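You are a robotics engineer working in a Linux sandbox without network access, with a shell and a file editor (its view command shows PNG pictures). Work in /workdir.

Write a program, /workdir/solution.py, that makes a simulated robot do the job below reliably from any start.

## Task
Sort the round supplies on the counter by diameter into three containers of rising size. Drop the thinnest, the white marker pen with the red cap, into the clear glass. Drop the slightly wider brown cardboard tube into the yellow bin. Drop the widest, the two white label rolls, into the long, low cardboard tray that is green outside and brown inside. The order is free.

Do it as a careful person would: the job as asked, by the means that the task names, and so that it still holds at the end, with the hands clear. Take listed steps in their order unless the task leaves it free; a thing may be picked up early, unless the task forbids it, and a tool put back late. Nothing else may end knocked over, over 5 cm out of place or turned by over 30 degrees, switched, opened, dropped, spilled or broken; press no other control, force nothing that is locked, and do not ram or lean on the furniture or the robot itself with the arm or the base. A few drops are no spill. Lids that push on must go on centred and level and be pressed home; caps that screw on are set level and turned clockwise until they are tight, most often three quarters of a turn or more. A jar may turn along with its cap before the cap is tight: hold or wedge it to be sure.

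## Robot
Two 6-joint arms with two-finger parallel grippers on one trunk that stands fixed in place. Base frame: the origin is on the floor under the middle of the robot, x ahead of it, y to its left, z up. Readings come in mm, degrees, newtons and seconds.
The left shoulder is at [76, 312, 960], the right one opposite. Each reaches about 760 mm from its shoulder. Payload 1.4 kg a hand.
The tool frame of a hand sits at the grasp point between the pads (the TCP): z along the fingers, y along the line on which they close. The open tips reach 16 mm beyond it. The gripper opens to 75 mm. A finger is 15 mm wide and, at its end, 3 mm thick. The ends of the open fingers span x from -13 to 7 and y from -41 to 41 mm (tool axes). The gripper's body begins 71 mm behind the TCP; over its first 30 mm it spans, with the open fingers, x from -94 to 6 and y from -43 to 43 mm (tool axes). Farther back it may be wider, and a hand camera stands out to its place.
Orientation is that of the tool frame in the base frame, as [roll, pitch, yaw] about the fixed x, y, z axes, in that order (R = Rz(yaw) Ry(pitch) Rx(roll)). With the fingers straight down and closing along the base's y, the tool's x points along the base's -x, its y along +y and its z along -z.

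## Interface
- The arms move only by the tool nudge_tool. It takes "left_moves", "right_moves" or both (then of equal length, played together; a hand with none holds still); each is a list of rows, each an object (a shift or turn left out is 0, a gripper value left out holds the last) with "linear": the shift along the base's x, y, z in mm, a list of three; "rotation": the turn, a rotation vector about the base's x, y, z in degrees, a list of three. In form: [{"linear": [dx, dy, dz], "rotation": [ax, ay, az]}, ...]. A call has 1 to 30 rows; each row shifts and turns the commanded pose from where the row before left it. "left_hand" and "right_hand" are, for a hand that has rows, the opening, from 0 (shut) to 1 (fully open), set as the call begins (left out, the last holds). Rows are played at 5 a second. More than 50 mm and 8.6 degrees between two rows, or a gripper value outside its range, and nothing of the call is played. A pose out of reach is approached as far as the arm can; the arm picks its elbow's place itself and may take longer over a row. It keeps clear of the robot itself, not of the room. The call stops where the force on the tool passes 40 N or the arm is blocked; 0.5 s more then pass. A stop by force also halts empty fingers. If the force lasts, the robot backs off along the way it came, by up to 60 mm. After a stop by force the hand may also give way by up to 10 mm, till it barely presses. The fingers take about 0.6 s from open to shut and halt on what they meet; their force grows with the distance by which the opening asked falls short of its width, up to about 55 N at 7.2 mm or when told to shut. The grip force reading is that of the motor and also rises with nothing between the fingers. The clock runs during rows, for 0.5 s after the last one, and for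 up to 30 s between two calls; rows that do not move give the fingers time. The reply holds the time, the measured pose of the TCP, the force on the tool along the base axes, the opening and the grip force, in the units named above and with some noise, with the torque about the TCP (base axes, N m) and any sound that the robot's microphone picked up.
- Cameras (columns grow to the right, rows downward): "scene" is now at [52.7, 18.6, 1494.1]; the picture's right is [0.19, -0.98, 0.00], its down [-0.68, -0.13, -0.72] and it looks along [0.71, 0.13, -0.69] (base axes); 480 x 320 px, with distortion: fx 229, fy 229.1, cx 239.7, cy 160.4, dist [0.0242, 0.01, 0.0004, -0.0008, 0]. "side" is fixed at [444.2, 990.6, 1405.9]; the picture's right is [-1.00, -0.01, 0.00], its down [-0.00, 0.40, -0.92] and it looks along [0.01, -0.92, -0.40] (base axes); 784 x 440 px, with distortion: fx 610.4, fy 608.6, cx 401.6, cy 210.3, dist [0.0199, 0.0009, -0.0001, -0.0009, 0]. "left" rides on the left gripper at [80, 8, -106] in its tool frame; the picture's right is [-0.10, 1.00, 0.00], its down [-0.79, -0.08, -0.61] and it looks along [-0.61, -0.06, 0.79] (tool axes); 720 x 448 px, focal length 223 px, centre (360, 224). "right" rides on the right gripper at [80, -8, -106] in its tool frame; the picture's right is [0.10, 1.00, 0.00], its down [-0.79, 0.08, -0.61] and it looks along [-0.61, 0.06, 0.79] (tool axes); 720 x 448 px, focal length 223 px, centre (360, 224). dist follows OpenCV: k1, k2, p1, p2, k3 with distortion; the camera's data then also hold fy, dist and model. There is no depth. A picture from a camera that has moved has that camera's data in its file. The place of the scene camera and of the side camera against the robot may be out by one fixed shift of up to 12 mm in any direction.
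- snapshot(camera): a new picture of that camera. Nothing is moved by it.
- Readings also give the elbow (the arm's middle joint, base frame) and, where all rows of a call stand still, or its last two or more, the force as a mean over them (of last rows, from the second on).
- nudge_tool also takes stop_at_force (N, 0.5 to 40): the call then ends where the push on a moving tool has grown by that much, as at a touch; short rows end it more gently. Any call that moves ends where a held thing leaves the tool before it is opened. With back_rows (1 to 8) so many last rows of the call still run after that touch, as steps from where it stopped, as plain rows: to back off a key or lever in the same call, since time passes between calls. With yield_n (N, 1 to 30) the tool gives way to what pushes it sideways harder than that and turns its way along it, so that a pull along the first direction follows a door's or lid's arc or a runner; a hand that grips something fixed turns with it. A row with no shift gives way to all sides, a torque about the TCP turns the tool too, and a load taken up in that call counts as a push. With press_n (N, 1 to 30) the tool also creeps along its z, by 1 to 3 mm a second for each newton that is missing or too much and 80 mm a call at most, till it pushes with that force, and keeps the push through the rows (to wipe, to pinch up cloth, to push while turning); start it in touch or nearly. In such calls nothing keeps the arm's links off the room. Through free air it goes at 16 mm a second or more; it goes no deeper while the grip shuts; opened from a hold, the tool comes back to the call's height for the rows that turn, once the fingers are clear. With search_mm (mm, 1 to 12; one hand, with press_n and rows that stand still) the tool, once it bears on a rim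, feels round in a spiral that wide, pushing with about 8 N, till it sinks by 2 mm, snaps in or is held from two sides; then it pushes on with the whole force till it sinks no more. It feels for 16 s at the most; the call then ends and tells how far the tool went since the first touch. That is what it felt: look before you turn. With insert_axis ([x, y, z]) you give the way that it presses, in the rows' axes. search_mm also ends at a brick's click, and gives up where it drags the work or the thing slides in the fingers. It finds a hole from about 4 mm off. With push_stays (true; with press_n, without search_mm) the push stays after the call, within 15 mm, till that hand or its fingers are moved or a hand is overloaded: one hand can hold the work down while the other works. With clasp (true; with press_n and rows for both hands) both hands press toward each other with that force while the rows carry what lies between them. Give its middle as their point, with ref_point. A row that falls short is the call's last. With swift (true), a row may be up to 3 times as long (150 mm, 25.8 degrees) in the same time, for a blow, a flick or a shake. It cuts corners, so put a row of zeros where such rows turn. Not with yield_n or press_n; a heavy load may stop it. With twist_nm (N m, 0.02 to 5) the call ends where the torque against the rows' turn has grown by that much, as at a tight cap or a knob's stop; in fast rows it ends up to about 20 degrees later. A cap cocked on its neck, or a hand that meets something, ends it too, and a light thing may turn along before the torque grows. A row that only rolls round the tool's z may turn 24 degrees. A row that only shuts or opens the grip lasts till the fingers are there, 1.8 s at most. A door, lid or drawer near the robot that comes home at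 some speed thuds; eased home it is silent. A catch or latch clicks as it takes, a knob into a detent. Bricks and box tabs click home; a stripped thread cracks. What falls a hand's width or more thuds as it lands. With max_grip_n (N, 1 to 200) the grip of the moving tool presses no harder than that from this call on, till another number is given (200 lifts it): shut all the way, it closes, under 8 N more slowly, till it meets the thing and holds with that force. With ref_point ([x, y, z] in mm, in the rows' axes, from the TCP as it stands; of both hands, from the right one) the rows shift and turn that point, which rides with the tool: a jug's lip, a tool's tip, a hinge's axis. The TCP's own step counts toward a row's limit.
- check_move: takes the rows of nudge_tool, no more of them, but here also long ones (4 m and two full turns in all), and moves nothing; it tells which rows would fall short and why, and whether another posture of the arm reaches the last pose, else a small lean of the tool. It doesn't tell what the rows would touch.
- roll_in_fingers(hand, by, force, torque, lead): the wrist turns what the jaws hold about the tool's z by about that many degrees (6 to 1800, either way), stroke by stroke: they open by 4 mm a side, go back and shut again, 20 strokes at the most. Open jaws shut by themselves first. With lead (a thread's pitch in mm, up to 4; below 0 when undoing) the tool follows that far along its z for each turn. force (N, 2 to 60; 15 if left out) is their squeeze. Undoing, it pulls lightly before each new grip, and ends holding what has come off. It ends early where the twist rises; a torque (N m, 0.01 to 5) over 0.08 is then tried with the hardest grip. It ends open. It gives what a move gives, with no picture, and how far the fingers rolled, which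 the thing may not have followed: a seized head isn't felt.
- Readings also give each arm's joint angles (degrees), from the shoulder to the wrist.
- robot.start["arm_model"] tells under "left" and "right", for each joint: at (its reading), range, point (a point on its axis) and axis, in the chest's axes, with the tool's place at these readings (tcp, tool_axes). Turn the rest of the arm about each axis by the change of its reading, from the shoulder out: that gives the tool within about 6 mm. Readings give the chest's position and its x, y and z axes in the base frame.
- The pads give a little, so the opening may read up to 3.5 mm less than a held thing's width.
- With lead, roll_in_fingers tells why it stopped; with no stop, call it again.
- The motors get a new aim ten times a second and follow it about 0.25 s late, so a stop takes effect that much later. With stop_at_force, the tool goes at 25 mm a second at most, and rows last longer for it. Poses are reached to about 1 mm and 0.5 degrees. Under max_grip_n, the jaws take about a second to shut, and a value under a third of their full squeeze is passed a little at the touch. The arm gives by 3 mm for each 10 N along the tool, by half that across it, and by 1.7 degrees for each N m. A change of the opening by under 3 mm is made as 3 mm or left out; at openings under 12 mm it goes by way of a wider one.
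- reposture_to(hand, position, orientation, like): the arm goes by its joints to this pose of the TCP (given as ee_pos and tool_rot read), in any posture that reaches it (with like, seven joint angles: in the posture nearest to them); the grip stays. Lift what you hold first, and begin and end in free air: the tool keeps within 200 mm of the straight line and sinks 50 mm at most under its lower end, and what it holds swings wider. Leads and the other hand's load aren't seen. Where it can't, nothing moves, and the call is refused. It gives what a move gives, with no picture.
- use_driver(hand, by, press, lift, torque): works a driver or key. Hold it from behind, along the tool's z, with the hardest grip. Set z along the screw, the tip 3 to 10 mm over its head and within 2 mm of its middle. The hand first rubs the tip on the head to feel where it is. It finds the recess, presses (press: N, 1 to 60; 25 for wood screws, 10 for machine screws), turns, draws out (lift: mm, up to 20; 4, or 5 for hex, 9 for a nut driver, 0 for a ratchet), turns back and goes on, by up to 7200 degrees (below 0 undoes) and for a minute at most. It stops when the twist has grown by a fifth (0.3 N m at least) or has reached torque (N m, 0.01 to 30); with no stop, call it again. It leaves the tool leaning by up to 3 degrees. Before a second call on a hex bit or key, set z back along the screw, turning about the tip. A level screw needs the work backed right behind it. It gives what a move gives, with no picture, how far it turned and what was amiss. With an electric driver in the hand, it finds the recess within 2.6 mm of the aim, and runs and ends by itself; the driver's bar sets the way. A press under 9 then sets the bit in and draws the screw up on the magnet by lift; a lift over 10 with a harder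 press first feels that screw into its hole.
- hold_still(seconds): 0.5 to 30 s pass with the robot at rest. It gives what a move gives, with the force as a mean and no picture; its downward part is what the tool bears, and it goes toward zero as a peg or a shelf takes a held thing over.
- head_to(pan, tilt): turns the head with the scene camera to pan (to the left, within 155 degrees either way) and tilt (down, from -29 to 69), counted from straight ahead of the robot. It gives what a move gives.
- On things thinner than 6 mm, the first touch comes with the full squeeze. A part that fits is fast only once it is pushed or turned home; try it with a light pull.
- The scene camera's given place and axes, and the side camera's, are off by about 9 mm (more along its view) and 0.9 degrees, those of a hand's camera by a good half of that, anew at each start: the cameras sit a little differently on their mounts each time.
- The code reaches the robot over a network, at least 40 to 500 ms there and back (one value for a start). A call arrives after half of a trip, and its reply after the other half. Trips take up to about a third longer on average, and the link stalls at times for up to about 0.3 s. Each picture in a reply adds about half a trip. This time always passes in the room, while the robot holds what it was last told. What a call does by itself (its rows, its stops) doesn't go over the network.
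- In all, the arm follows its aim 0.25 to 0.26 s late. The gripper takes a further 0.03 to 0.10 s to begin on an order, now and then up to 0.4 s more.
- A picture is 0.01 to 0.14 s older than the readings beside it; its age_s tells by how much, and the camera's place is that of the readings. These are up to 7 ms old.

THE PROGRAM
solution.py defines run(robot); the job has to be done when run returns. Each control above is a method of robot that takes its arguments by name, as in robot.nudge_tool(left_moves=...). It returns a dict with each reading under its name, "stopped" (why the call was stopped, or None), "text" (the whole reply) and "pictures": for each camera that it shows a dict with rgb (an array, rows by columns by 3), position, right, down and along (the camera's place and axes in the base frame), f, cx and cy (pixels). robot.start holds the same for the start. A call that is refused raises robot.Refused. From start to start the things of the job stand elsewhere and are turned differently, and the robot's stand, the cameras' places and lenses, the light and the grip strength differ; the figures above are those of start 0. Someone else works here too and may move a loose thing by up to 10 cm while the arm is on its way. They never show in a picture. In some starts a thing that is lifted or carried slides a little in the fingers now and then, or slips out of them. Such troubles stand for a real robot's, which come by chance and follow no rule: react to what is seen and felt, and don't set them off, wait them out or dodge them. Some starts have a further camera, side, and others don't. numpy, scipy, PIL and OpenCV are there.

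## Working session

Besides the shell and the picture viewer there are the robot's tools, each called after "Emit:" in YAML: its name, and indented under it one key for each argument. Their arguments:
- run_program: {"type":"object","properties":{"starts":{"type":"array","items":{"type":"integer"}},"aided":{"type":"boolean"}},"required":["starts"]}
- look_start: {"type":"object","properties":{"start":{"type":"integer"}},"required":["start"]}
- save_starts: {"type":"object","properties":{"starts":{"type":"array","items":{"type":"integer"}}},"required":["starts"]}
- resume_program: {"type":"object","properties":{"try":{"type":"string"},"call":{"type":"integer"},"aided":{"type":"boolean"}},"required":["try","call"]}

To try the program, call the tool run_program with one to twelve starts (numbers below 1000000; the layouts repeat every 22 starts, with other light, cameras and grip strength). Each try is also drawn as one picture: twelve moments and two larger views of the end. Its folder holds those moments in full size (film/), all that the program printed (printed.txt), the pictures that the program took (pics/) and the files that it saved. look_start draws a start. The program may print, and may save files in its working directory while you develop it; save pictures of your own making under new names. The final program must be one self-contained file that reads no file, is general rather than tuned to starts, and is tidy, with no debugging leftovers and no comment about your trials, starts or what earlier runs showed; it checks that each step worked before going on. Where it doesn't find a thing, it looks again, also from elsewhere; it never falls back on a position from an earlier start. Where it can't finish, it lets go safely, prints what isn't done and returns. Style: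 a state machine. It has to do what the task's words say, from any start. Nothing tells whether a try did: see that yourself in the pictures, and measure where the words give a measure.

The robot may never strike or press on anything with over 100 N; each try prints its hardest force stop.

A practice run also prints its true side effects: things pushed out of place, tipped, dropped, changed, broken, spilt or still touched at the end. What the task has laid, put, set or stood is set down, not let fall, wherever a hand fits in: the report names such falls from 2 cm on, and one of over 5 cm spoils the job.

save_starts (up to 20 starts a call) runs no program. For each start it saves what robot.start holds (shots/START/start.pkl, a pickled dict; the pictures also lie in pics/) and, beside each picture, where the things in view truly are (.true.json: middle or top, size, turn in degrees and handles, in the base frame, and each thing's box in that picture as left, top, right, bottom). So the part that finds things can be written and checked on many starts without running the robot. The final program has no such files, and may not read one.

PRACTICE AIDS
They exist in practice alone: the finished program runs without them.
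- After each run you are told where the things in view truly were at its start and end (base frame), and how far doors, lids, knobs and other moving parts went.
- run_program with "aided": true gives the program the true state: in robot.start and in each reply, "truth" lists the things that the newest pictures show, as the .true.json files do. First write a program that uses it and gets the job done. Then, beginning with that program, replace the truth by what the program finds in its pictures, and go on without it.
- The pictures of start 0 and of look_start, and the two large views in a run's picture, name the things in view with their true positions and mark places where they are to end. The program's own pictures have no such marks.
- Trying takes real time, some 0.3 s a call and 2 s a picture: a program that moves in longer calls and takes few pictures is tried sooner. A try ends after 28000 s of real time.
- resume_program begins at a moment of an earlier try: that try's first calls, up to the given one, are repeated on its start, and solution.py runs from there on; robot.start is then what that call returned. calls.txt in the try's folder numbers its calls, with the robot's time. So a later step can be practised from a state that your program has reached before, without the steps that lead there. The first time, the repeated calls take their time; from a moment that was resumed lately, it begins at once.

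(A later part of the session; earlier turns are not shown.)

Emit:
run_program:
  starts: [2002,2003,2004,2006,2007,2008,2009,2010,2011,2012]

```text
start 2002: the program ran to its end; ended at 254 s after 118 calls; force stops 0; side effects: none; picture: runs/031_start2002/film.png
truly, at the start (base frame, mm): marker pen middle [548.0, 331.0, 869.0], turned 165.0 degrees; water glass middle [640.0, 154.0, 906.0], turned -169.0 degrees; spent label core middle [437.0, 35.0, 887.0], turned 108.0 degrees; returns bin middle [640.0, -10.0, 902.0], turned -90.0 degrees; label roll middle [453.0, -154.0, 887.0], turned 60.0 degrees; lip balm tray top [605.0, -286.0, 862.0], turned -89.0 degrees; label roll middle [453.0, -44.0, 887.0], turned -15.0 degrees; lip balm tray middle [605.0, -286.0, 890.0], turned -89.0 degrees; cash box key middle [722.0, -480.0, 946.0], turned to 0.0 degrees (shut 0.0, open 90.0); top supply chest drawer middle [744.0, -370.0, 744.0], slid to 0.0 (shut 0.0, open 615.0); stock card middle [820.0, -280.0, 860.0], turned -90.0 degrees; mint lip balm middle [750.0, 655.0, 877.0], turned -85.0 degrees; lemon swirl lid middle [750.0, 540.0, 883.0], turned -90.0 degrees; cash box middle [790.0, -480.0, 897.0], turned -90.0 degrees; cash box lid middle [787.0, -480.0, 950.0], turned to -0.0 degrees (shut 0.0, open 105.0); mint swirl lid middle [750.0, 465.0, 883.0], turned -90.0 degrees
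truly, at the end (base frame, mm): marker pen middle [658.0, 155.0, 935.0], turned -180.0 degrees; water glass middle [640.0, 154.0, 906.0], turned -169.0 degrees; spent label core middle [660.0, -24.0, 875.0], turned 75.0 degrees; returns bin middle [640.0, -10.0, 902.0], turned -90.0 degrees; label roll middle [611.0, -355.0, 890.0], turned 41.0 degrees; lip balm tray top [605.0, -286.0, 862.0], turned -89.0 degrees; label roll middle [606.0, -215.0, 890.0], turned -44.0 degrees; lip balm tray middle [605.0, -286.0, 890.0], turned -89.0 degrees; cash box key middle [722.0, -480.0, 946.0], turned to 0.0 degrees (shut 0.0, open 90.0); price checker switch middle [706.0, 338.0, 899.0], turned to 12.0 degrees (shut -12.0, open 12.0); void key middle [706.0, 260.0, 898.0], slid to -0.0 (shut 0.0, open 3.0); mint swirl lid middle [750.0, 465.0, 883.0], turned -90.0 degrees; mint lip balm tester middle [750.0, 465.0, 866.0], turned -90.0 degrees; lemon swirl lid middle [750.0, 540.0, 883.0], turned -90.0 degrees; cash box lid middle [787.0, -480.0, 950.0], turned to -0.0 degrees (shut 0.0, open 105.0); clear key middle [706.0, 200.0, 898.0], slid to -0.0 (shut 0.0, open 3.0)
truly, parts that move: cash box key turns from 0 (shut) to 90 (open) degrees: 0 at the start, 0 to 0 on the way, 0 at the end; top supply chest drawer slides from 0 (shut) to 615 (open) mm: 0 at the start, 0 to 0 on the way, 0 at the end; cash box lid turns from 0 (shut) to 105 (open) degrees: -0 at the start, -0 to -0 on the way, -0 at the end; price checker switch turns from -12 (shut) to 12 (open) degrees: 12 at the start, 12 to 12 on the way, 12 at the end; clear key slides from 0 (shut) to 3 (open) mm: -0 at the start, -0 to -0 on the way, -0 at the end; void key slides from 0 (shut) to 3 (open) mm: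 -0 at the start, -0 to -0 on the way, -0 at the end; print key slides from 0 (shut) to 3 (open) mm: -0 at the start, -0 to -0 on the way, -0 at the end; right counter cupboard door turns from 0 (shut) to 108 (open) degrees: 0 at the start, 0 to 0 on the way, 0 at the end
Done: all supplies are in their containers.

start 2003: the program ran to its end; ended at 226 s after 126 calls; force stops 0; side effects: none; picture: runs/031_start2003/film.png
truly, at the start (base frame, mm): marker pen middle [507.0, 261.0, 869.0], turned 88.0 degrees; water glass middle [652.0, 257.0, 906.0], turned 25.0 degrees; spent label core middle [491.0, 99.0, 887.0], turned 132.0 degrees; returns bin middle [690.0, -10.0, 902.0], turned -90.0 degrees; label roll middle [527.0, -257.0, 887.0], turned -22.0 degrees; lip balm tray top [660.0, -280.0, 862.0], turned -90.0 degrees; label roll middle [508.0, -86.0, 887.0], turned -54.0 degrees; lip balm tray middle [660.0, -280.0, 890.0], turned -90.0 degrees; cash box key middle [772.0, -480.0, 946.0], turned to 0.0 degrees (shut 0.0, open 90.0); top supply chest drawer middle [794.0, -370.0, 744.0], slid to 0.0 (shut 0.0, open 615.0)
truly, at the end (base frame, mm): marker pen middle [656.0, 253.0, 940.0], turned 40.0 degrees; water glass middle [652.0, 257.0, 906.0], turned 25.0 degrees; spent label core middle [669.0, -26.0, 890.0], turned 86.0 degrees; returns bin middle [690.0, -10.0, 902.0], turned -90.0 degrees; label roll middle [661.0, -352.0, 890.0], turned -23.0 degrees; lip balm tray top [660.0, -280.0, 862.0], turned -90.0 degrees; label roll middle [665.0, -209.0, 890.0], turned -79.0 degrees; lip balm tray middle [660.0, -280.0, 890.0], turned -90.0 degrees; cash box key middle [772.0, -480.0, 946.0], turned to 0.0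 degrees (shut 0.0, open 90.0); price checker switch middle [756.0, 338.0, 899.0], turned to 12.0 degrees (shut -12.0, open 12.0)
truly, parts that move: cash box key turns from 0 (shut) to 90 (open) degrees: 0 at the start, 0 to 0 on the way, 0 at the end; top supply chest drawer slides from 0 (shut) to 615 (open) mm: 0 at the start, 0 to 0 on the way, 0 at the end; clear key slides from 0 (shut) to 3 (open) mm: -0 at the start, -0 to -0 on the way, -0 at the end; void key slides from 0 (shut) to 3 (open) mm: -0 at the start, -0 to -0 on the way, -0 at the end; price checker switch turns from -12 (shut) to 12 (open) degrees: 12 at the start, 12 to 12 on the way, 12 at the end; print key slides from 0 (shut) to 3 (open) mm: -0 at the start, -0 to -0 on the way, -0 at the end; right counter cupboard door turns from 0 (shut) to 108 (open) degrees: 0 at the start, 0 to 0 on the way, 0 at the end; label printer lid turns from 0 (shut) to 110 (open) degrees: -0 at the start, -0 to -0 on the way, -0 at the end
Done: all supplies are in their containers.

start 2004: the program ran to its end; ended at 234 s after 119 calls; force stops 0; side effects: none; picture: runs/031_start2004/film.png
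truly, at the start (base frame, mm): marker pen middle [499.0, 400.0, 869.0], turned 165.0 degrees; water glass middle [538.0, 292.0, 906.0], turned -127.0 degrees; spent label core middle [385.0, 153.0, 887.0], turned -154.0 degrees; returns bin middle [590.0, 40.0, 902.0], turned -90.0 degrees; label roll middle [431.0, -102.0, 887.0], turned 81.0 degrees; lip balm tray top [560.0, -230.0, 862.0], turned -90.0 degrees; label roll middle [426.0, 7.0, 887.0], turned -168.0 degrees; lip balm tray middle [560.0, -230.0, 890.0], turned -90.0 degrees; cash box key middle [672.0, -430.0, 946.0], turned to 0.0 degrees (shut 0.0, open 90.0); top supply chest drawer middle [694.0, -320.0, 744.0], slid to 0.0 (shut 0.0, open 615.0); cash box middle [740.0, -430.0, 897.0], turned -90.0 degrees; cash box lid middle [737.0, -430.0, 950.0], turned to -0.0 degrees (shut 0.0, open 105.0); stock card middle [770.0, -230.0, 860.0], turned -90.0 degrees; second supply chest drawer middle [694.0, -320.0, 608.0], slid to 0.0 (shut 0.0, open 615.0); lemon swirl lid middle [700.0, 590.0, 883.0], turned -90.0 degrees; lemon lip balm tester middle [700.0, 590.0, 866.0], turned -90.0 degrees
truly, at the end (base frame, mm): marker pen middle [548.0, 297.0, 932.0], turned -150.0 degrees; water glass middle [538.0, 292.0, 906.0], turned -127.0 degrees; spent label core middle [568.0, 35.0, 890.0], turned -153.0 degrees; returns bin middle [591.0, 40.0, 902.0], turned -90.0 degrees; label roll middle [562.0, -298.0, 890.0], turned 61.0 degrees; lip balm tray top [560.0, -230.0, 862.0], turned -90.0 degrees; label roll middle [569.0, -158.0, 890.0], turned 160.0 degrees; cash box key middle [672.0, -430.0, 946.0], turned to 0.0 degrees (shut 0.0, open 90.0); price checker switch middle [656.0, 388.0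, 899.0], turned to 12.0 degrees (shut -12.0, open 12.0); lip balm tray middle [560.0, -230.0, 890.0], turned -90.0 degrees; void key middle [656.0, 310.0, 898.0], slid to -0.0 (shut 0.0, open 3.0); clear key middle [656.0, 250.0, 898.0], slid to -0.0 (shut 0.0, open 3.0); cash box lid middle [737.0, -430.0, 950.0], turned to -0.0 degrees (shut 0.0, open 105.0); mint swirl lid middle [700.0, 515.0, 883.0], turned -90.0 degrees; mint lip balm tester middle [700.0, 515.0, 866.0], turned -90.0 degrees; lemon swirl lid middle [700.0, 590.0, 883.0], turned -90.0 degrees
truly, parts that move: cash box key turns from 0 (shut) to 90 (open) degrees: 0 at the start, 0 to 0 on the way, 0 at the end; top supply chest drawer slides from 0 (shut) to 615 (open) mm: 0 at the start, 0 to 0 on the way, 0 at the end; cash box lid turns from 0 (shut) to 105 (open) degrees: -0 at the start, -0 to -0 on the way, -0 at the end; second supply chest drawer slides from 0 (shut) to 615 (open) mm: 0 at the start, 0 to 0 on the way, 0 at the end; price checker switch turns from -12 (shut) to 12 (open) degrees: 12 at the start, 12 to 12 on the way, 12 at the end; clear key slides from 0 (shut) to 3 (open) mm: -0 at the start, -0 to -0 on the way, -0 at the end; void key slides from 0 (shut) to 3 (open) mm: -0 at the start, -0 to -0 on the way, -0 at the end; print key slides from 0 (shut) to 3 (open) mm: -0 at the start, -0 to -0 on the way, -0 at the end
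Done: all supplies are in their containers.

start 2006: the program ran to its end; ended at 220 s after 123 calls; force stops 0; side effects: none; picture: runs/031_start2006/film.png
truly, at the start (base frame, mm): marker pen middle [588.0, 249.0, 869.0], turned 172.0 degrees; water glass middle [630.0, 146.0, 906.0], turned 163.0 degrees; spent label core middle [466.0, 98.0, 887.0], turned 35.0 degrees; returns bin middle [640.0, -10.0, 902.0], turned -90.0 degrees; label roll middle [460.0, -205.0, 887.0], turned -48.0 degrees; lip balm tray top [610.0, -280.0, 862.0], turned -90.0 degrees; label roll middle [490.0, -48.0, 887.0], turned 11.0 degrees; lip balm tray middle [610.0, -280.0, 890.0], turned -90.0 degrees; price checker switch middle [706.0, 338.0, 899.0], turned to 12.0 degrees (shut -12.0, open 12.0); void key middle [706.0, 260.0, 898.0], slid to -0.0 (shut 0.0, open 3.0); clear key middle [706.0, 200.0, 898.0], slid to -0.0 (shut 0.0, open 3.0); cash box key middle [722.0, -480.0, 946.0], turned to 0.0 degrees (shut 0.0, open 90.0); top supply chest drawer middle [744.0, -370.0, 744.0], slid to 0.0 (shut 0.0, open 615.0); mint swirl lid middle [750.0, 465.0, 883.0], turned -90.0 degrees; left counter cupboard door middle [479.0, 349.0, 491.0], turned to 0.0 degrees (shut 0.0, open 108.0); stock card middle [820.0, -280.0, 860.0], turned -90.0 degrees
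truly, at the end (base frame, mm): marker pen middle [650.0, 150.0, 936.0], turned 178.0 degrees; water glass middle [630.0, 146.0, 906.0], turned 163.0 degrees; spent label core middle [617.0, -16.0, 890.0], turned 48.0 degrees; returns bin middle [640.0, -10.0, 902.0], turned -90.0 degrees; label roll middle [611.0, -213.0, 890.0], turned -59.0 degrees; lip balm tray top [610.0, -280.0, 862.0], turned -90.0 degrees; label roll middle [609.0, -349.0, 890.0], turned 0.0 degrees; lip balm tray middle [610.0, -280.0, 890.0], turned -90.0 degrees; cash box key middle [722.0, -480.0, 946.0], turned to 0.0 degrees (shut 0.0, open 90.0); price checker switch middle [706.0, 338.0, 899.0], turned to 12.0 degrees (shut -12.0, open 12.0); void key middle [706.0, 260.0, 898.0], slid to -0.0 (shut 0.0, open 3.0); mint swirl lid middle [750.0, 465.0, 883.0], turned -90.0 degrees; mint lip balm tester middle [750.0, 465.0, 866.0], turned -90.0 degrees; cash box lid middle [787.0, -480.0, 950.0], turned to -0.0 degrees (shut 0.0, open 105.0); lemon swirl lid middle [750.0, 540.0, 883.0], turned -90.0 degrees; clear key middle [706.0, 200.0, 898.0], slid to -0.0 (shut 0.0, open 3.0)
truly, parts that move: price checker switch turns from -12 (shut) to 12 (open) degrees: 12 at the start, 12 to 12 on the way, 12 at the end; void key slides from 0 (shut) to 3 (open) mm: -0 at the start, -0 to -0 on the way, -0 at the end; clear key slides from 0 (shut) to 3 (open) mm: -0 at the start, -0 to -0 on the way, -0 at the end; cash box key turns from 0 (shut) to 90 (open) degrees: 0 at the start, 0 to 0 on the way, 0 at the end; top supply chest drawer slides from 0 (shut) to 615 (open) mm: 0 at the start, 0 to 0 on the way, 0 at the end; left counter cupboard door turns from 0 (shut) to 108 (open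) degrees: 0 at the start, 0 to 0 on the way, 0 at the end; cash box lid turns from 0 (shut) to 105 (open) degrees: -0 at the start, -0 to -0 on the way, -0 at the end; print key slides from 0 (shut) to 3 (open) mm: -0 at the start, -0 to -0 on the way, -0 at the end
Done: all supplies are in their containers.

start 2007: the program ran to its end; ended at 240 s after 120 calls; force stops 0; side effects: none; picture: runs/031_start2007/film.png
truly, at the start (base frame, mm): marker pen middle [510.0, 356.0, 869.0], turned -126.0 degrees; water glass middle [548.0, 224.0, 906.0], turned 175.0 degrees; spent label core middle [433.0, 19.0, 887.0], turned 168.0 degrees; returns bin middle [590.0, 40.0, 902.0], turned -90.0 degrees; label roll middle [409.0, -212.0, 887.0], turned -102.0 degrees; lip balm tray top [560.0, -230.0, 862.0], turned -90.0 degrees; label roll middle [416.0, -85.0, 887.0], turned 168.0 degrees; lip balm tray middle [560.0, -230.0, 890.0], turned -90.0 degrees; cash box key middle [672.0, -430.0, 946.0], turned to 0.0 degrees (shut 0.0, open 90.0); top supply chest drawer middle [694.0, -320.0, 744.0], slid to 0.0 (shut 0.0, open 615.0); price checker switch middle [656.0, 388.0, 899.0], turned to 12.0 degrees (shut -12.0, open 12.0); cash box middle [740.0, -430.0, 897.0], turned -90.0 degrees; cash box lid middle [737.0, -430.0, 950.0], turned to -0.0 degrees (shut 0.0, open 105.0); mint swirl lid middle [700.0, 515.0, 883.0], turned -90.0 degrees; lemon swirl lid middle [700.0, 590.0, 883.0], turned -90.0 degrees; stock card middle [770.0, -230.0, 860.0], turned -90.0 degrees
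truly, at the end (base frame, mm): marker pen middle [564.0, 208.0, 938.0], turned 134.0 degrees; water glass middle [548.0, 224.0, 906.0], turned 175.0 degrees; spent label core middle [570.0, 37.0, 890.0], turned -169.0 degrees; returns bin middle [590.0, 40.0, 902.0], turned -90.0 degrees; label roll middle [555.0, -302.0, 890.0], turned -109.0 degrees; lip balm tray top [560.0, -230.0, 862.0], turned -90.0 degrees; label roll middle [561.0, -160.0, 890.0], turned 142.0 degrees; cash box key middle [672.0, -430.0, 946.0], turned to 0.0 degrees (shut 0.0, open 90.0); price checker switch middle [656.0, 388.0, 899.0], turned to 12.0 degrees (shut -12.0, open 12.0); lip balm tray middle [560.0, -230.0, 890.0], turned -90.0 degrees; void key middle [656.0, 310.0, 898.0], slid to -0.0 (shut 0.0, open 3.0); clear key middle [656.0, 250.0, 898.0], slid to -0.0 (shut 0.0, open 3.0); cash box lid middle [737.0, -430.0, 950.0], turned to -0.0 degrees (shut 0.0, open 105.0); mint swirl lid middle [700.0, 515.0, 883.0], turned -90.0 degrees; mint lip balm tester middle [700.0, 515.0, 866.0], turned -90.0 degrees; cash box middle [740.0, -430.0, 897.0], turned -90.0 degrees
truly, parts that move: cash box key turns from 0 (shut) to 90 (open) degrees: 0 at the start, 0 to 0 on the way, 0 at the end; top supply chest drawer slides from 0 (shut) to 615 (open) mm: 0 at the start, 0 to 0 on the way, 0 at the end; price checker switch turns from -12 (shut) to 12 (open) degrees: 12 at the start, 12 to 12 on the way, 12 at the end; cash box lid turns from 0 (shut) to 105 (open) degrees: -0 at the start, -0 to -0 on the way, -0 at the end; clear key slides from 0 (shut) to 3 (open) mm: -0 at the start, -0 to -0 on the way, -0 at the end; void key slides from 0 (shut) to 3 (open) mm: -0 at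 the start, -0 to -0 on the way, -0 at the end; print key slides from 0 (shut) to 3 (open) mm: -0 at the start, -0 to -0 on the way, -0 at the end; label printer lid turns from 0 (shut) to 110 (open) degrees: -0 at the start, -0 to -0 on the way, -0 at the end
Done: all supplies are in their containers.

start 2008: the program ran to its end; ended at 249 s after 129 calls; force stops 0; side effects: none; picture: runs/031_start2008/film.png
truly, at the start (base frame, mm): marker pen middle [474.0, 215.0, 869.0], turned -68.0 degrees; water glass middle [580.0, 205.0, 906.0], turned -175.0 degrees; spent label core middle [499.0, -15.0, 887.0], turned -94.0 degrees; returns bin middle [619.0, -1.0, 902.0], turned 177.0 degrees; label roll middle [445.0, -245.0, 887.0], turned 84.0 degrees; lip balm tray top [610.0, -280.0, 862.0], turned -90.0 degrees; label roll middle [461.0, -115.0, 887.0], turned 43.0 degrees; price checker switch middle [706.0, 338.0, 899.0], turned to 12.0 degrees (shut -12.0, open 12.0); void key middle [706.0, 260.0, 898.0], slid to -0.0 (shut 0.0, open 3.0); lip balm tray middle [610.0, -280.0, 890.0], turned -90.0 degrees; clear key middle [706.0, 200.0, 898.0], slid to -0.0 (shut 0.0, open 3.0); mint swirl lid middle [750.0, 465.0, 883.0], turned -90.0 degrees; mint lip balm tester middle [750.0, 465.0, 866.0], turned -90.0 degrees; left counter cupboard door middle [479.0, 349.0, 491.0], turned to 0.0 degrees (shut 0.0, open 108.0); lemon swirl lid middle [750.0, 540.0, 883.0], turned -90.0 degrees; lemon lip balm tester middle [750.0, 540.0, 866.0], turned -90.0 degrees
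truly, at the end (base frame, mm): marker pen middle [576.0, 206.0, 940.0], turned -72.0 degrees; water glass middle [580.0, 205.0, 906.0], turned -175.0 degrees; spent label core middle [643.0, 15.0, 890.0], turned -67.0 degrees; returns bin middle [650.0, -5.0, 902.0], turned 176.0 degrees; label roll middle [614.0, -209.0, 890.0], turned 79.0 degrees; lip balm tray top [610.0, -280.0, 862.0], turned -90.0 degrees; label roll middle [617.0, -351.0, 890.0], turned 22.0 degrees; lip balm tray middle [610.0, -280.0, 890.0], turned -90.0 degrees; cash box key middle [722.0, -480.0, 946.0], turned to 0.0 degrees (shut 0.0, open 90.0); price checker switch middle [706.0, 338.0, 899.0], turned to 12.0 degrees (shut -12.0, open 12.0); void key middle [706.0, 260.0, 898.0], slid to -0.0 (shut 0.0, open 3.0); mint swirl lid middle [750.0, 465.0, 883.0], turned -90.0 degrees; mint lip balm tester middle [750.0, 465.0, 866.0], turned -90.0 degrees; lemon swirl lid middle [750.0, 540.0, 883.0], turned -90.0 degrees; clear key middle [706.0, 200.0, 898.0], slid to -0.0 (shut 0.0, open 3.0); cash box lid middle [787.0, -480.0, 950.0], turned to -0.0 degrees (shut 0.0, open 105.0)
truly, parts that move: price checker switch turns from -12 (shut) to 12 (open) degrees: 12 at the start, 12 to 12 on the way, 12 at the end; void key slides from 0 (shut) to 3 (open) mm: -0 at the start, -0 to -0 on the way, -0 at the end; clear key slides from 0 (shut) to 3 (open) mm: -0 at the start, -0 to -0 on the way, -0 at the end; left counter cupboard door turns from 0 (shut) to 108 (open) degrees: 0 at the start, 0 to 0 on the way, 0 at the end; cash box key turns from 0 (shut) to 90 (open) degrees: 0 at the start, 0 to 0 on the way, 0 at the end; print key slides from 0 (shut) to 3 (open) mm: -0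 at the start, -0 to -0 on the way, -0 at the end; cash box lid turns from 0 (shut) to 105 (open) degrees: -0 at the start, -0 to -0 on the way, -0 at the end; label printer lid turns from 0 (shut) to 110 (open) degrees: -0 at the start, -0 to -0 on the way, -0 at the end
Done: all supplies are in their containers.

start 2009: the program ran to its end; ended at 253 s after 118 calls; force stops 0; side effects: none; picture: runs/031_start2009/film.png
truly, at the start (base frame, mm): marker pen middle [405.0, 196.0, 869.0], turned 129.0 degrees; water glass middle [592.0, 205.0, 906.0], turned -172.0 degrees; spent label core middle [491.0, 105.0, 887.0], turned 147.0 degrees; returns bin middle [590.0, -60.0, 902.0], turned -90.0 degrees; label roll middle [418.0, -257.0, 887.0], turned -107.0 degrees; lip balm tray top [560.0, -330.0, 862.0], turned -90.0 degrees; label roll middle [420.0, -73.0, 887.0], turned 114.0 degrees; lip balm tray middle [560.0, -330.0, 890.0], turned -90.0 degrees; price checker switch middle [656.0, 288.0, 899.0], turned to 12.0 degrees (shut -12.0, open 12.0); void key middle [656.0, 210.0, 898.0], slid to -0.0 (shut 0.0, open 3.0); clear key middle [656.0, 150.0, 898.0], slid to -0.0 (shut 0.0, open 3.0); mint swirl lid middle [700.0, 415.0, 883.0], turned -90.0 degrees; mint lip balm tester middle [700.0, 415.0, 866.0], turned -90.0 degrees; lemon swirl lid middle [700.0, 490.0, 883.0], turned -90.0 degrees; lemon lip balm tester middle [700.0, 490.0, 866.0], turned -90.0 degrees; left counter cupboard door middle [429.0, 299.0, 491.0], turned to 0.0 degrees (shut 0.0, open 108.0)
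truly, at the end (base frame, mm): marker pen middle [594.0, 206.0, 940.0], turned -62.0 degrees; water glass middle [592.0, 205.0, 906.0], turned -172.0 degrees; spent label core middle [565.0, -62.0, 890.0], turned 151.0 degrees; returns bin middle [590.0, -60.0, 902.0], turned -90.0 degrees; label roll middle [560.0, -400.0, 890.0], turned -119.0 degrees; lip balm tray top [560.0, -330.0, 862.0], turned -90.0 degrees; label roll middle [562.0, -259.0, 890.0], turned 78.0 degrees; lip balm tray middle [560.0, -330.0, 890.0], turned -90.0 degrees; cash box key middle [672.0, -530.0, 946.0], turned to 0.0 degrees (shut 0.0, open 90.0); price checker switch middle [656.0, 288.0, 899.0], turned to 12.0 degrees (shut -12.0, open 12.0); mint swirl lid middle [700.0, 415.0, 883.0], turned -90.0 degrees; lemon swirl lid middle [700.0, 490.0, 883.0], turned -90.0 degrees; mint lip balm tester middle [700.0, 415.0, 866.0], turned -90.0 degrees; lemon lip balm tester middle [700.0, 490.0, 866.0], turned -90.0 degrees; void key middle [656.0, 210.0, 898.0], slid to -0.0 (shut 0.0, open 3.0); cash box lid middle [737.0, -530.0, 950.0], turned to -0.0 degrees (shut 0.0, open 105.0)
truly, parts that move: price checker switch turns from -12 (shut) to 12 (open) degrees: 12 at the start, 12 to 12 on the way, 12 at the end; void key slides from 0 (shut) to 3 (open) mm: -0 at the start, -0 to -0 on the way, -0 at the end; clear key slides from 0 (shut) to 3 (open) mm: -0 at the start, -0 to -0 on the way, -0 at the end; left counter cupboard door turns from 0 (shut) to 108 (open) degrees: 0 at the start, 0 to 0 on the way, 0 at the end; cash box key turns from 0 (shut) to 90 (open) degrees: 0 at the start, 0 to 0 on the way, 0 at the end; print key slides from 0 (shut) to 3 (open) mm: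 -0 at the start, -0 to -0 on the way, -0 at the end; label printer lid turns from 0 (shut) to 110 (open) degrees: -0 at the start, -0 to -0 on the way, -0 at the end; top supply chest drawer slides from 0 (shut) to 615 (open) mm: 0 at the start, 0 to 0 on the way, 0 at the end
Done: all supplies are in their containers.

start 2010: the program ran to its end; ended at 312 s after 166 calls; force stops 0; side effects: none; picture: runs/031_start2010/film.png
truly, at the start (base frame, mm): marker pen middle [467.0, 289.0, 869.0], turned -116.0 degrees; water glass middle [629.0, 99.0, 906.0], turned -76.0 degrees; spent label core middle [484.0, 15.0, 887.0], turned 154.0 degrees; returns bin middle [640.0, -60.0, 902.0], turned -90.0 degrees; label roll middle [470.0, -297.0, 887.0], turned -145.0 degrees; lip balm tray top [610.0, -330.0, 862.0], turned -90.0 degrees; label roll middle [454.0, -57.0, 887.0], turned 3.0 degrees; lip balm tray middle [610.0, -330.0, 890.0], turned -90.0 degrees; mint lip balm middle [750.0, 605.0, 877.0], turned -85.0 degrees; top supply chest drawer middle [744.0, -420.0, 744.0], slid to 0.0 (shut 0.0, open 615.0); lemon swirl lid middle [750.0, 490.0, 883.0], turned -90.0 degrees; lemon lip balm tester middle [750.0, 490.0, 866.0], turned -90.0 degrees; cash box key middle [722.0, -530.0, 946.0], turned to 0.0 degrees (shut 0.0, open 90.0); mint swirl lid middle [750.0, 415.0, 883.0], turned -90.0 degrees; price checker switch middle [706.0, 288.0, 899.0], turned to 12.0 degrees (shut -12.0, open 12.0); stock card middle [820.0, -330.0, 860.0], turned -90.0 degrees
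truly, at the end (base frame, mm): marker pen middle [635.0, 92.0, 940.0], turned -25.0 degrees; water glass middle [629.0, 99.0, 906.0], turned -76.0 degrees; spent label core middle [620.0, -60.0, 890.0], turned 132.0 degrees; returns bin middle [640.0, -60.0, 902.0], turned -90.0 degrees; label roll middle [612.0, -401.0, 890.0], turned -150.0 degrees; lip balm tray top [610.0, -330.0, 862.0], turned -90.0 degrees; label roll middle [614.0, -265.0, 890.0], turned -32.0 degrees; lip balm tray middle [610.0, -330.0, 890.0], turned -90.0 degrees; cash box key middle [722.0, -530.0, 946.0], turned to 0.0 degrees (shut 0.0, open 90.0); price checker switch middle [706.0, 288.0, 899.0], turned to 12.0 degrees (shut -12.0, open 12.0); mint swirl lid middle [750.0, 415.0, 883.0], turned -90.0 degrees; lemon swirl lid middle [750.0, 490.0, 883.0], turned -90.0 degrees; mint lip balm tester middle [750.0, 415.0, 866.0], turned -90.0 degrees; void key middle [706.0, 210.0, 898.0], slid to -0.0 (shut 0.0, open 3.0); lemon lip balm tester middle [750.0, 490.0, 866.0], turned -90.0 degrees
truly, parts that move: top supply chest drawer slides from 0 (shut) to 615 (open) mm: 0 at the start, 0 to 0 on the way, 0 at the end; cash box key turns from 0 (shut) to 90 (open) degrees: 0 at the start, 0 to 0 on the way, 0 at the end; price checker switch turns from -12 (shut) to 12 (open) degrees: 12 at the start, 12 to 12 on the way, 12 at the end; void key slides from 0 (shut) to 3 (open) mm: -0 at the start, -0 to -0 on the way, -0 at the end; clear key slides from 0 (shut) to 3 (open) mm: -0 at the start, -0 to -0 on the way, -0 at the end; print key slides from 0 (shut) to 3 (open) mm: -0 at the start, -0 to -0 on the way, -0 at the end; label printer lid turns from 0 (shut) to 110 (open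) degrees: -0 at the start, -0 to -0 on the way, -0 at the end; right counter cupboard door turns from 0 (shut) to 108 (open) degrees: 0 at the start, 0 to 0 on the way, 0 at the end
The roll slipped out of the fingers.
The marker slipped out of the fingers.
The marker slipped out of the fingers.
Done: all supplies are in their containers.

start 2011: the program ran to its end; ended at 250 s after 118 calls; force stops 0; side effects: none; picture: runs/031_start2011/film.png
truly, at the start (base frame, mm): marker pen middle [523.0, 358.0, 869.0], turned -119.0 degrees; water glass middle [571.0, 187.0, 906.0], turned -172.0 degrees; spent label core middle [496.0, 116.0, 887.0], turned 150.0 degrees; returns bin middle [640.0, -10.0, 902.0], turned -90.0 degrees; label roll middle [455.0, -194.0, 887.0], turned 159.0 degrees; lip balm tray top [604.0, -316.0, 862.0], turned 93.0 degrees; label roll middle [464.0, -32.0, 887.0], turned -130.0 degrees; lip balm tray middle [604.0, -316.0, 890.0], turned 93.0 degrees; cash box key middle [722.0, -480.0, 946.0], turned to 0.0 degrees (shut 0.0, open 90.0); top supply chest drawer middle [744.0, -370.0, 744.0], slid to 0.0 (shut 0.0, open 615.0); mint lip balm middle [750.0, 655.0, 877.0], turned -85.0 degrees; stock card middle [820.0, -280.0, 860.0], turned -90.0 degrees; lemon swirl lid middle [750.0, 540.0, 883.0], turned -90.0 degrees; price checker switch middle [706.0, 338.0, 899.0], turned to 12.0 degrees (shut -12.0, open 12.0); mint swirl lid middle [750.0, 465.0, 883.0], turned -90.0 degrees; cash box middle [790.0, -480.0, 897.0], turned -90.0 degrees
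truly, at the end (base frame, mm): marker pen middle [566.0, 183.0, 940.0], turned -28.0 degrees; water glass middle [571.0, 187.0, 906.0], turned -172.0 degrees; spent label core middle [617.0, -15.0, 890.0], turned 130.0 degrees; returns bin middle [640.0, -10.0, 902.0], turned -90.0 degrees; label roll middle [612.0, -387.0, 890.0], turned 143.0 degrees; lip balm tray top [604.0, -316.0, 862.0], turned 93.0 degrees; label roll middle [600.0, -249.0, 890.0], turned -166.0 degrees; lip balm tray middle [604.0, -316.0, 890.0], turned 93.0 degrees; cash box key middle [722.0, -480.0, 946.0], turned to 0.0 degrees (shut 0.0, open 90.0); price checker switch middle [706.0, 338.0, 899.0], turned to 12.0 degrees (shut -12.0, open 12.0); void key middle [706.0, 260.0, 898.0], slid to -0.0 (shut 0.0, open 3.0); mint swirl lid middle [750.0, 465.0, 883.0], turned -90.0 degrees; mint lip balm tester middle [750.0, 465.0, 866.0], turned -90.0 degrees; cash box lid middle [787.0, -480.0, 950.0], turned to -0.0 degrees (shut 0.0, open 105.0); lemon swirl lid middle [750.0, 540.0, 883.0], turned -90.0 degrees; clear key middle [706.0, 200.0, 898.0], slid to -0.0 (shut 0.0, open 3.0)
truly, parts that move: cash box key turns from 0 (shut) to 90 (open) degrees: 0 at the start, 0 to 0 on the way, 0 at the end; top supply chest drawer slides from 0 (shut) to 615 (open) mm: 0 at the start, 0 to 0 on the way, 0 at the end; price checker switch turns from -12 (shut) to 12 (open) degrees: 12 at the start, 12 to 12 on the way, 12 at the end; cash box lid turns from 0 (shut) to 105 (open) degrees: -0 at the start, -0 to -0 on the way, -0 at the end; clear key slides from 0 (shut) to 3 (open) mm: -0 at the start, -0 to -0 on the way, -0 at the end; void key slides from 0 (shut) to 3 (open) mm: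 -0 at the start, -0 to -0 on the way, -0 at the end; print key slides from 0 (shut) to 3 (open) mm: -0 at the start, -0 to -0 on the way, -0 at the end; label printer lid turns from 0 (shut) to 110 (open) degrees: -0 at the start, -0 to -0 on the way, -0 at the end
Done: all supplies are in their containers.

start 2012: the program ran to its end; ended at 260 s after 128 calls; force stops 0; side effects: none; picture: runs/031_start2012/film.png
truly, at the start (base frame, mm): marker pen middle [547.0, 300.0, 869.0], turned 9.0 degrees; water glass middle [540.0, 184.0, 906.0], turned -36.0 degrees; spent label core middle [472.0, 61.0, 887.0], turned -117.0 degrees; returns bin middle [646.0, 2.0, 902.0], turned -1.0 degrees; label roll middle [454.0, -333.0, 887.0], turned -60.0 degrees; lip balm tray top [610.0, -280.0, 862.0], turned -90.0 degrees; label roll middle [456.0, -178.0, 887.0], turned -149.0 degrees; lip balm tray middle [610.0, -280.0, 890.0], turned -90.0 degrees; price checker switch middle [706.0, 338.0, 899.0], turned to 12.0 degrees (shut -12.0, open 12.0); lemon swirl lid middle [750.0, 540.0, 883.0], turned -90.0 degrees; mint swirl lid middle [750.0, 465.0, 883.0], turned -90.0 degrees; mint lip balm middle [750.0, 655.0, 877.0], turned -85.0 degrees; void key middle [706.0, 260.0, 898.0], slid to -0.0 (shut 0.0, open 3.0); left counter cupboard door middle [479.0, 349.0, 491.0], turned to 0.0 degrees (shut 0.0, open 108.0)
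truly, at the end (base frame, mm): marker pen middle [610.0, 168.0, 932.0], turned -48.0 degrees; water glass middle [608.0, 181.0, 906.0], turned -36.0 degrees; spent label core middle [644.0, 0.0, 890.0], turned -102.0 degrees; returns bin middle [646.0, 2.0, 902.0], turned -2.0 degrees; label roll middle [610.0, -354.0, 890.0], turned -53.0 degrees; lip balm tray top [610.0, -280.0, 862.0], turned -90.0 degrees; label roll middle [615.0, -213.0, 890.0], turned -165.0 degrees; lip balm tray middle [610.0, -280.0, 890.0], turned -90.0 degrees; cash box key middle [722.0, -480.0, 946.0], turned to 0.0 degrees (shut 0.0, open 90.0); price checker switch middle [706.0, 338.0, 899.0], turned to 12.0 degrees (shut -12.0, open 12.0); void key middle [706.0, 260.0, 898.0], slid to -0.0 (shut 0.0, open 3.0); mint swirl lid middle [750.0, 465.0, 883.0], turned -90.0 degrees; mint lip balm tester middle [750.0, 465.0, 866.0], turned -90.0 degrees; cash box lid middle [787.0, -480.0, 950.0], turned to -0.0 degrees (shut 0.0, open 105.0); lemon swirl lid middle [750.0, 540.0, 883.0], turned -90.0 degrees; clear key middle [706.0, 200.0, 898.0], slid to -0.0 (shut 0.0, open 3.0)
truly, parts that move: price checker switch turns from -12 (shut) to 12 (open) degrees: 12 at the start, 12 to 12 on the way, 12 at the end; void key slides from 0 (shut) to 3 (open) mm: -0 at the start, -0 to -0 on the way, -0 at the end; left counter cupboard door turns from 0 (shut) to 108 (open) degrees: 0 at the start, 0 to 0 on the way, 0 at the end; clear key slides from 0 (shut) to 3 (open) mm: -0 at the start, -0 to -0 on the way, -0 at the end; cash box key turns from 0 (shut) to 90 (open) degrees: 0 at the start, 0 to 0 on the way, 0 at the end; print key slides from 0 (shut) to 3 (open) mm: -0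 at the start, -0 to -0 on the way, -0 at the end; cash box lid turns from 0 (shut) to 105 (open) degrees: -0 at the start, -0 to -0 on the way, -0 at the end; label printer lid turns from 0 (shut) to 110 (open) degrees: -0 at the start, -0 to -0 on the way, -0 at the end
Done: all supplies are in their containers.
```

```bash
cd /workdir && md5sum solution.py final_v2.py && wc -l solution.py && python3 ends.py 031 && ls -la ends_031.png && cat ends.py && ls
```

```text
1894a6c72291203b0585334c87eb1df3  solution.py
1894a6c72291203b0585334c87eb1df3  final_v2.py
1469 solution.py
-rw-r--r-- 1 agent agent 2240216 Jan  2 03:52 ends_031.png
import sys,glob
from PIL import Image,ImageDraw
runs=sorted(glob.glob('runs/'+sys.argv[1]+'_*'))
W,H=480,300; cols=3
M=Image.new('RGB',(W*cols,H*((len(runs)+cols-1)//cols)))
for i,r in enumerate(runs):
    f=sorted(glob.glob(r+'/pics/*_left.png'))[-1]
    im=Image.open(f).convert('RGB').rotate(180).resize((W,H),Image.LANCZOS)
    ImageDraw.Draw(im).text((4,4),r[5:],fill=(255,0,255))
    M.paste(im,(W*(i%cols),H*(i//cols)))
M.save('ends_%s.png'%sys.argv[1])
build.sh
data.py
dev.py
ends.py
ends_018.png
ends_019.png
ends_031.png
final_v1.py
final_v2.py
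hand3_marker.pkl
hand5_marker.pkl
hand_idx.pkl
hand_marker.pkl
lib.py
mont.py
old
pics
pool.pkl
rep.py
runs
shots
solution.py
src
src_v1
start0
t_al.py
t_anchor.py
t_ba.py
t_c.py
t_c2.py
t_cal.py
t_col.py
t_find.py
t_fing.py
t_g.py
t_gl.py
t_gl2.py
t_hand.py
t_hand2.py
t_hand3.py
t_hand4.py
t_hand5.py
t_hand6.py
t_hand7.py
t_hid.py
t_holds.py
t_in.py
t_load.py
t_load2.py
t_load3.py
t_ly.py
t_ly2.py
t_manh.py
t_merge.py
t_off.py
t_osc.py
t_over.py
t_plan.py
t_play.py
t_pool.py
t_pool2.py
t_probe.py
t_reach.py
t_roll.py
t_s.py
t_shape.py
t_side.py
t_slip.py
t_still.py
t_sv.py
t_swing.py
t_tips.py
tab.py
tmp19.png
tmp20.png
tmp62.png
v
```

View /workdir/ends_031.png

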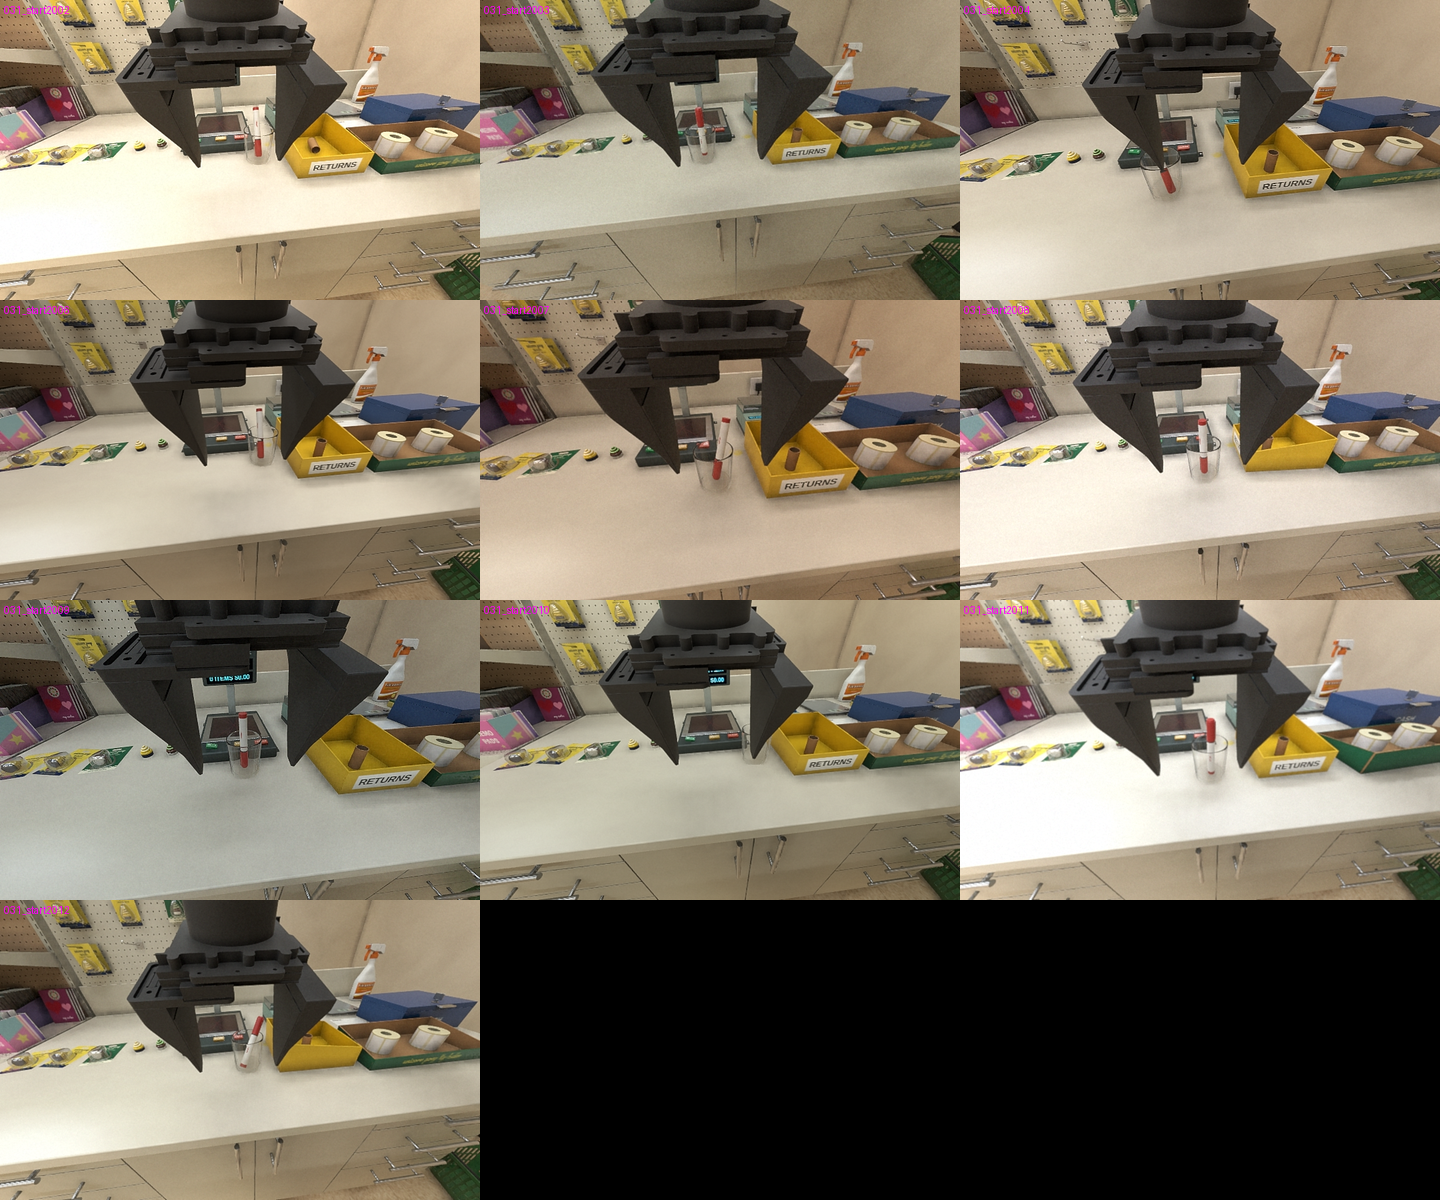

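```bash
cd /workdir && ls runs | grep '^031' && for s in 2010 2002; do echo "== $s"; cat runs/031*${s}*/printed.txt | tail -40; done; ls runs/031*2010*/ 
```

```text
031_start2002
031_start2003
031_start2004
031_start2006
031_start2007
031_start2008
031_start2009
031_start2010
031_start2011
031_start2012
== 2010
The roll slipped out of the fingers.
The marker slipped out of the fingers.
The marker slipped out of the fingers.
Done: all supplies are in their containers.
== 2002
Done: all supplies are in their containers.
calls.txt
film
film.png
pics
printed.txt
solution.py
```

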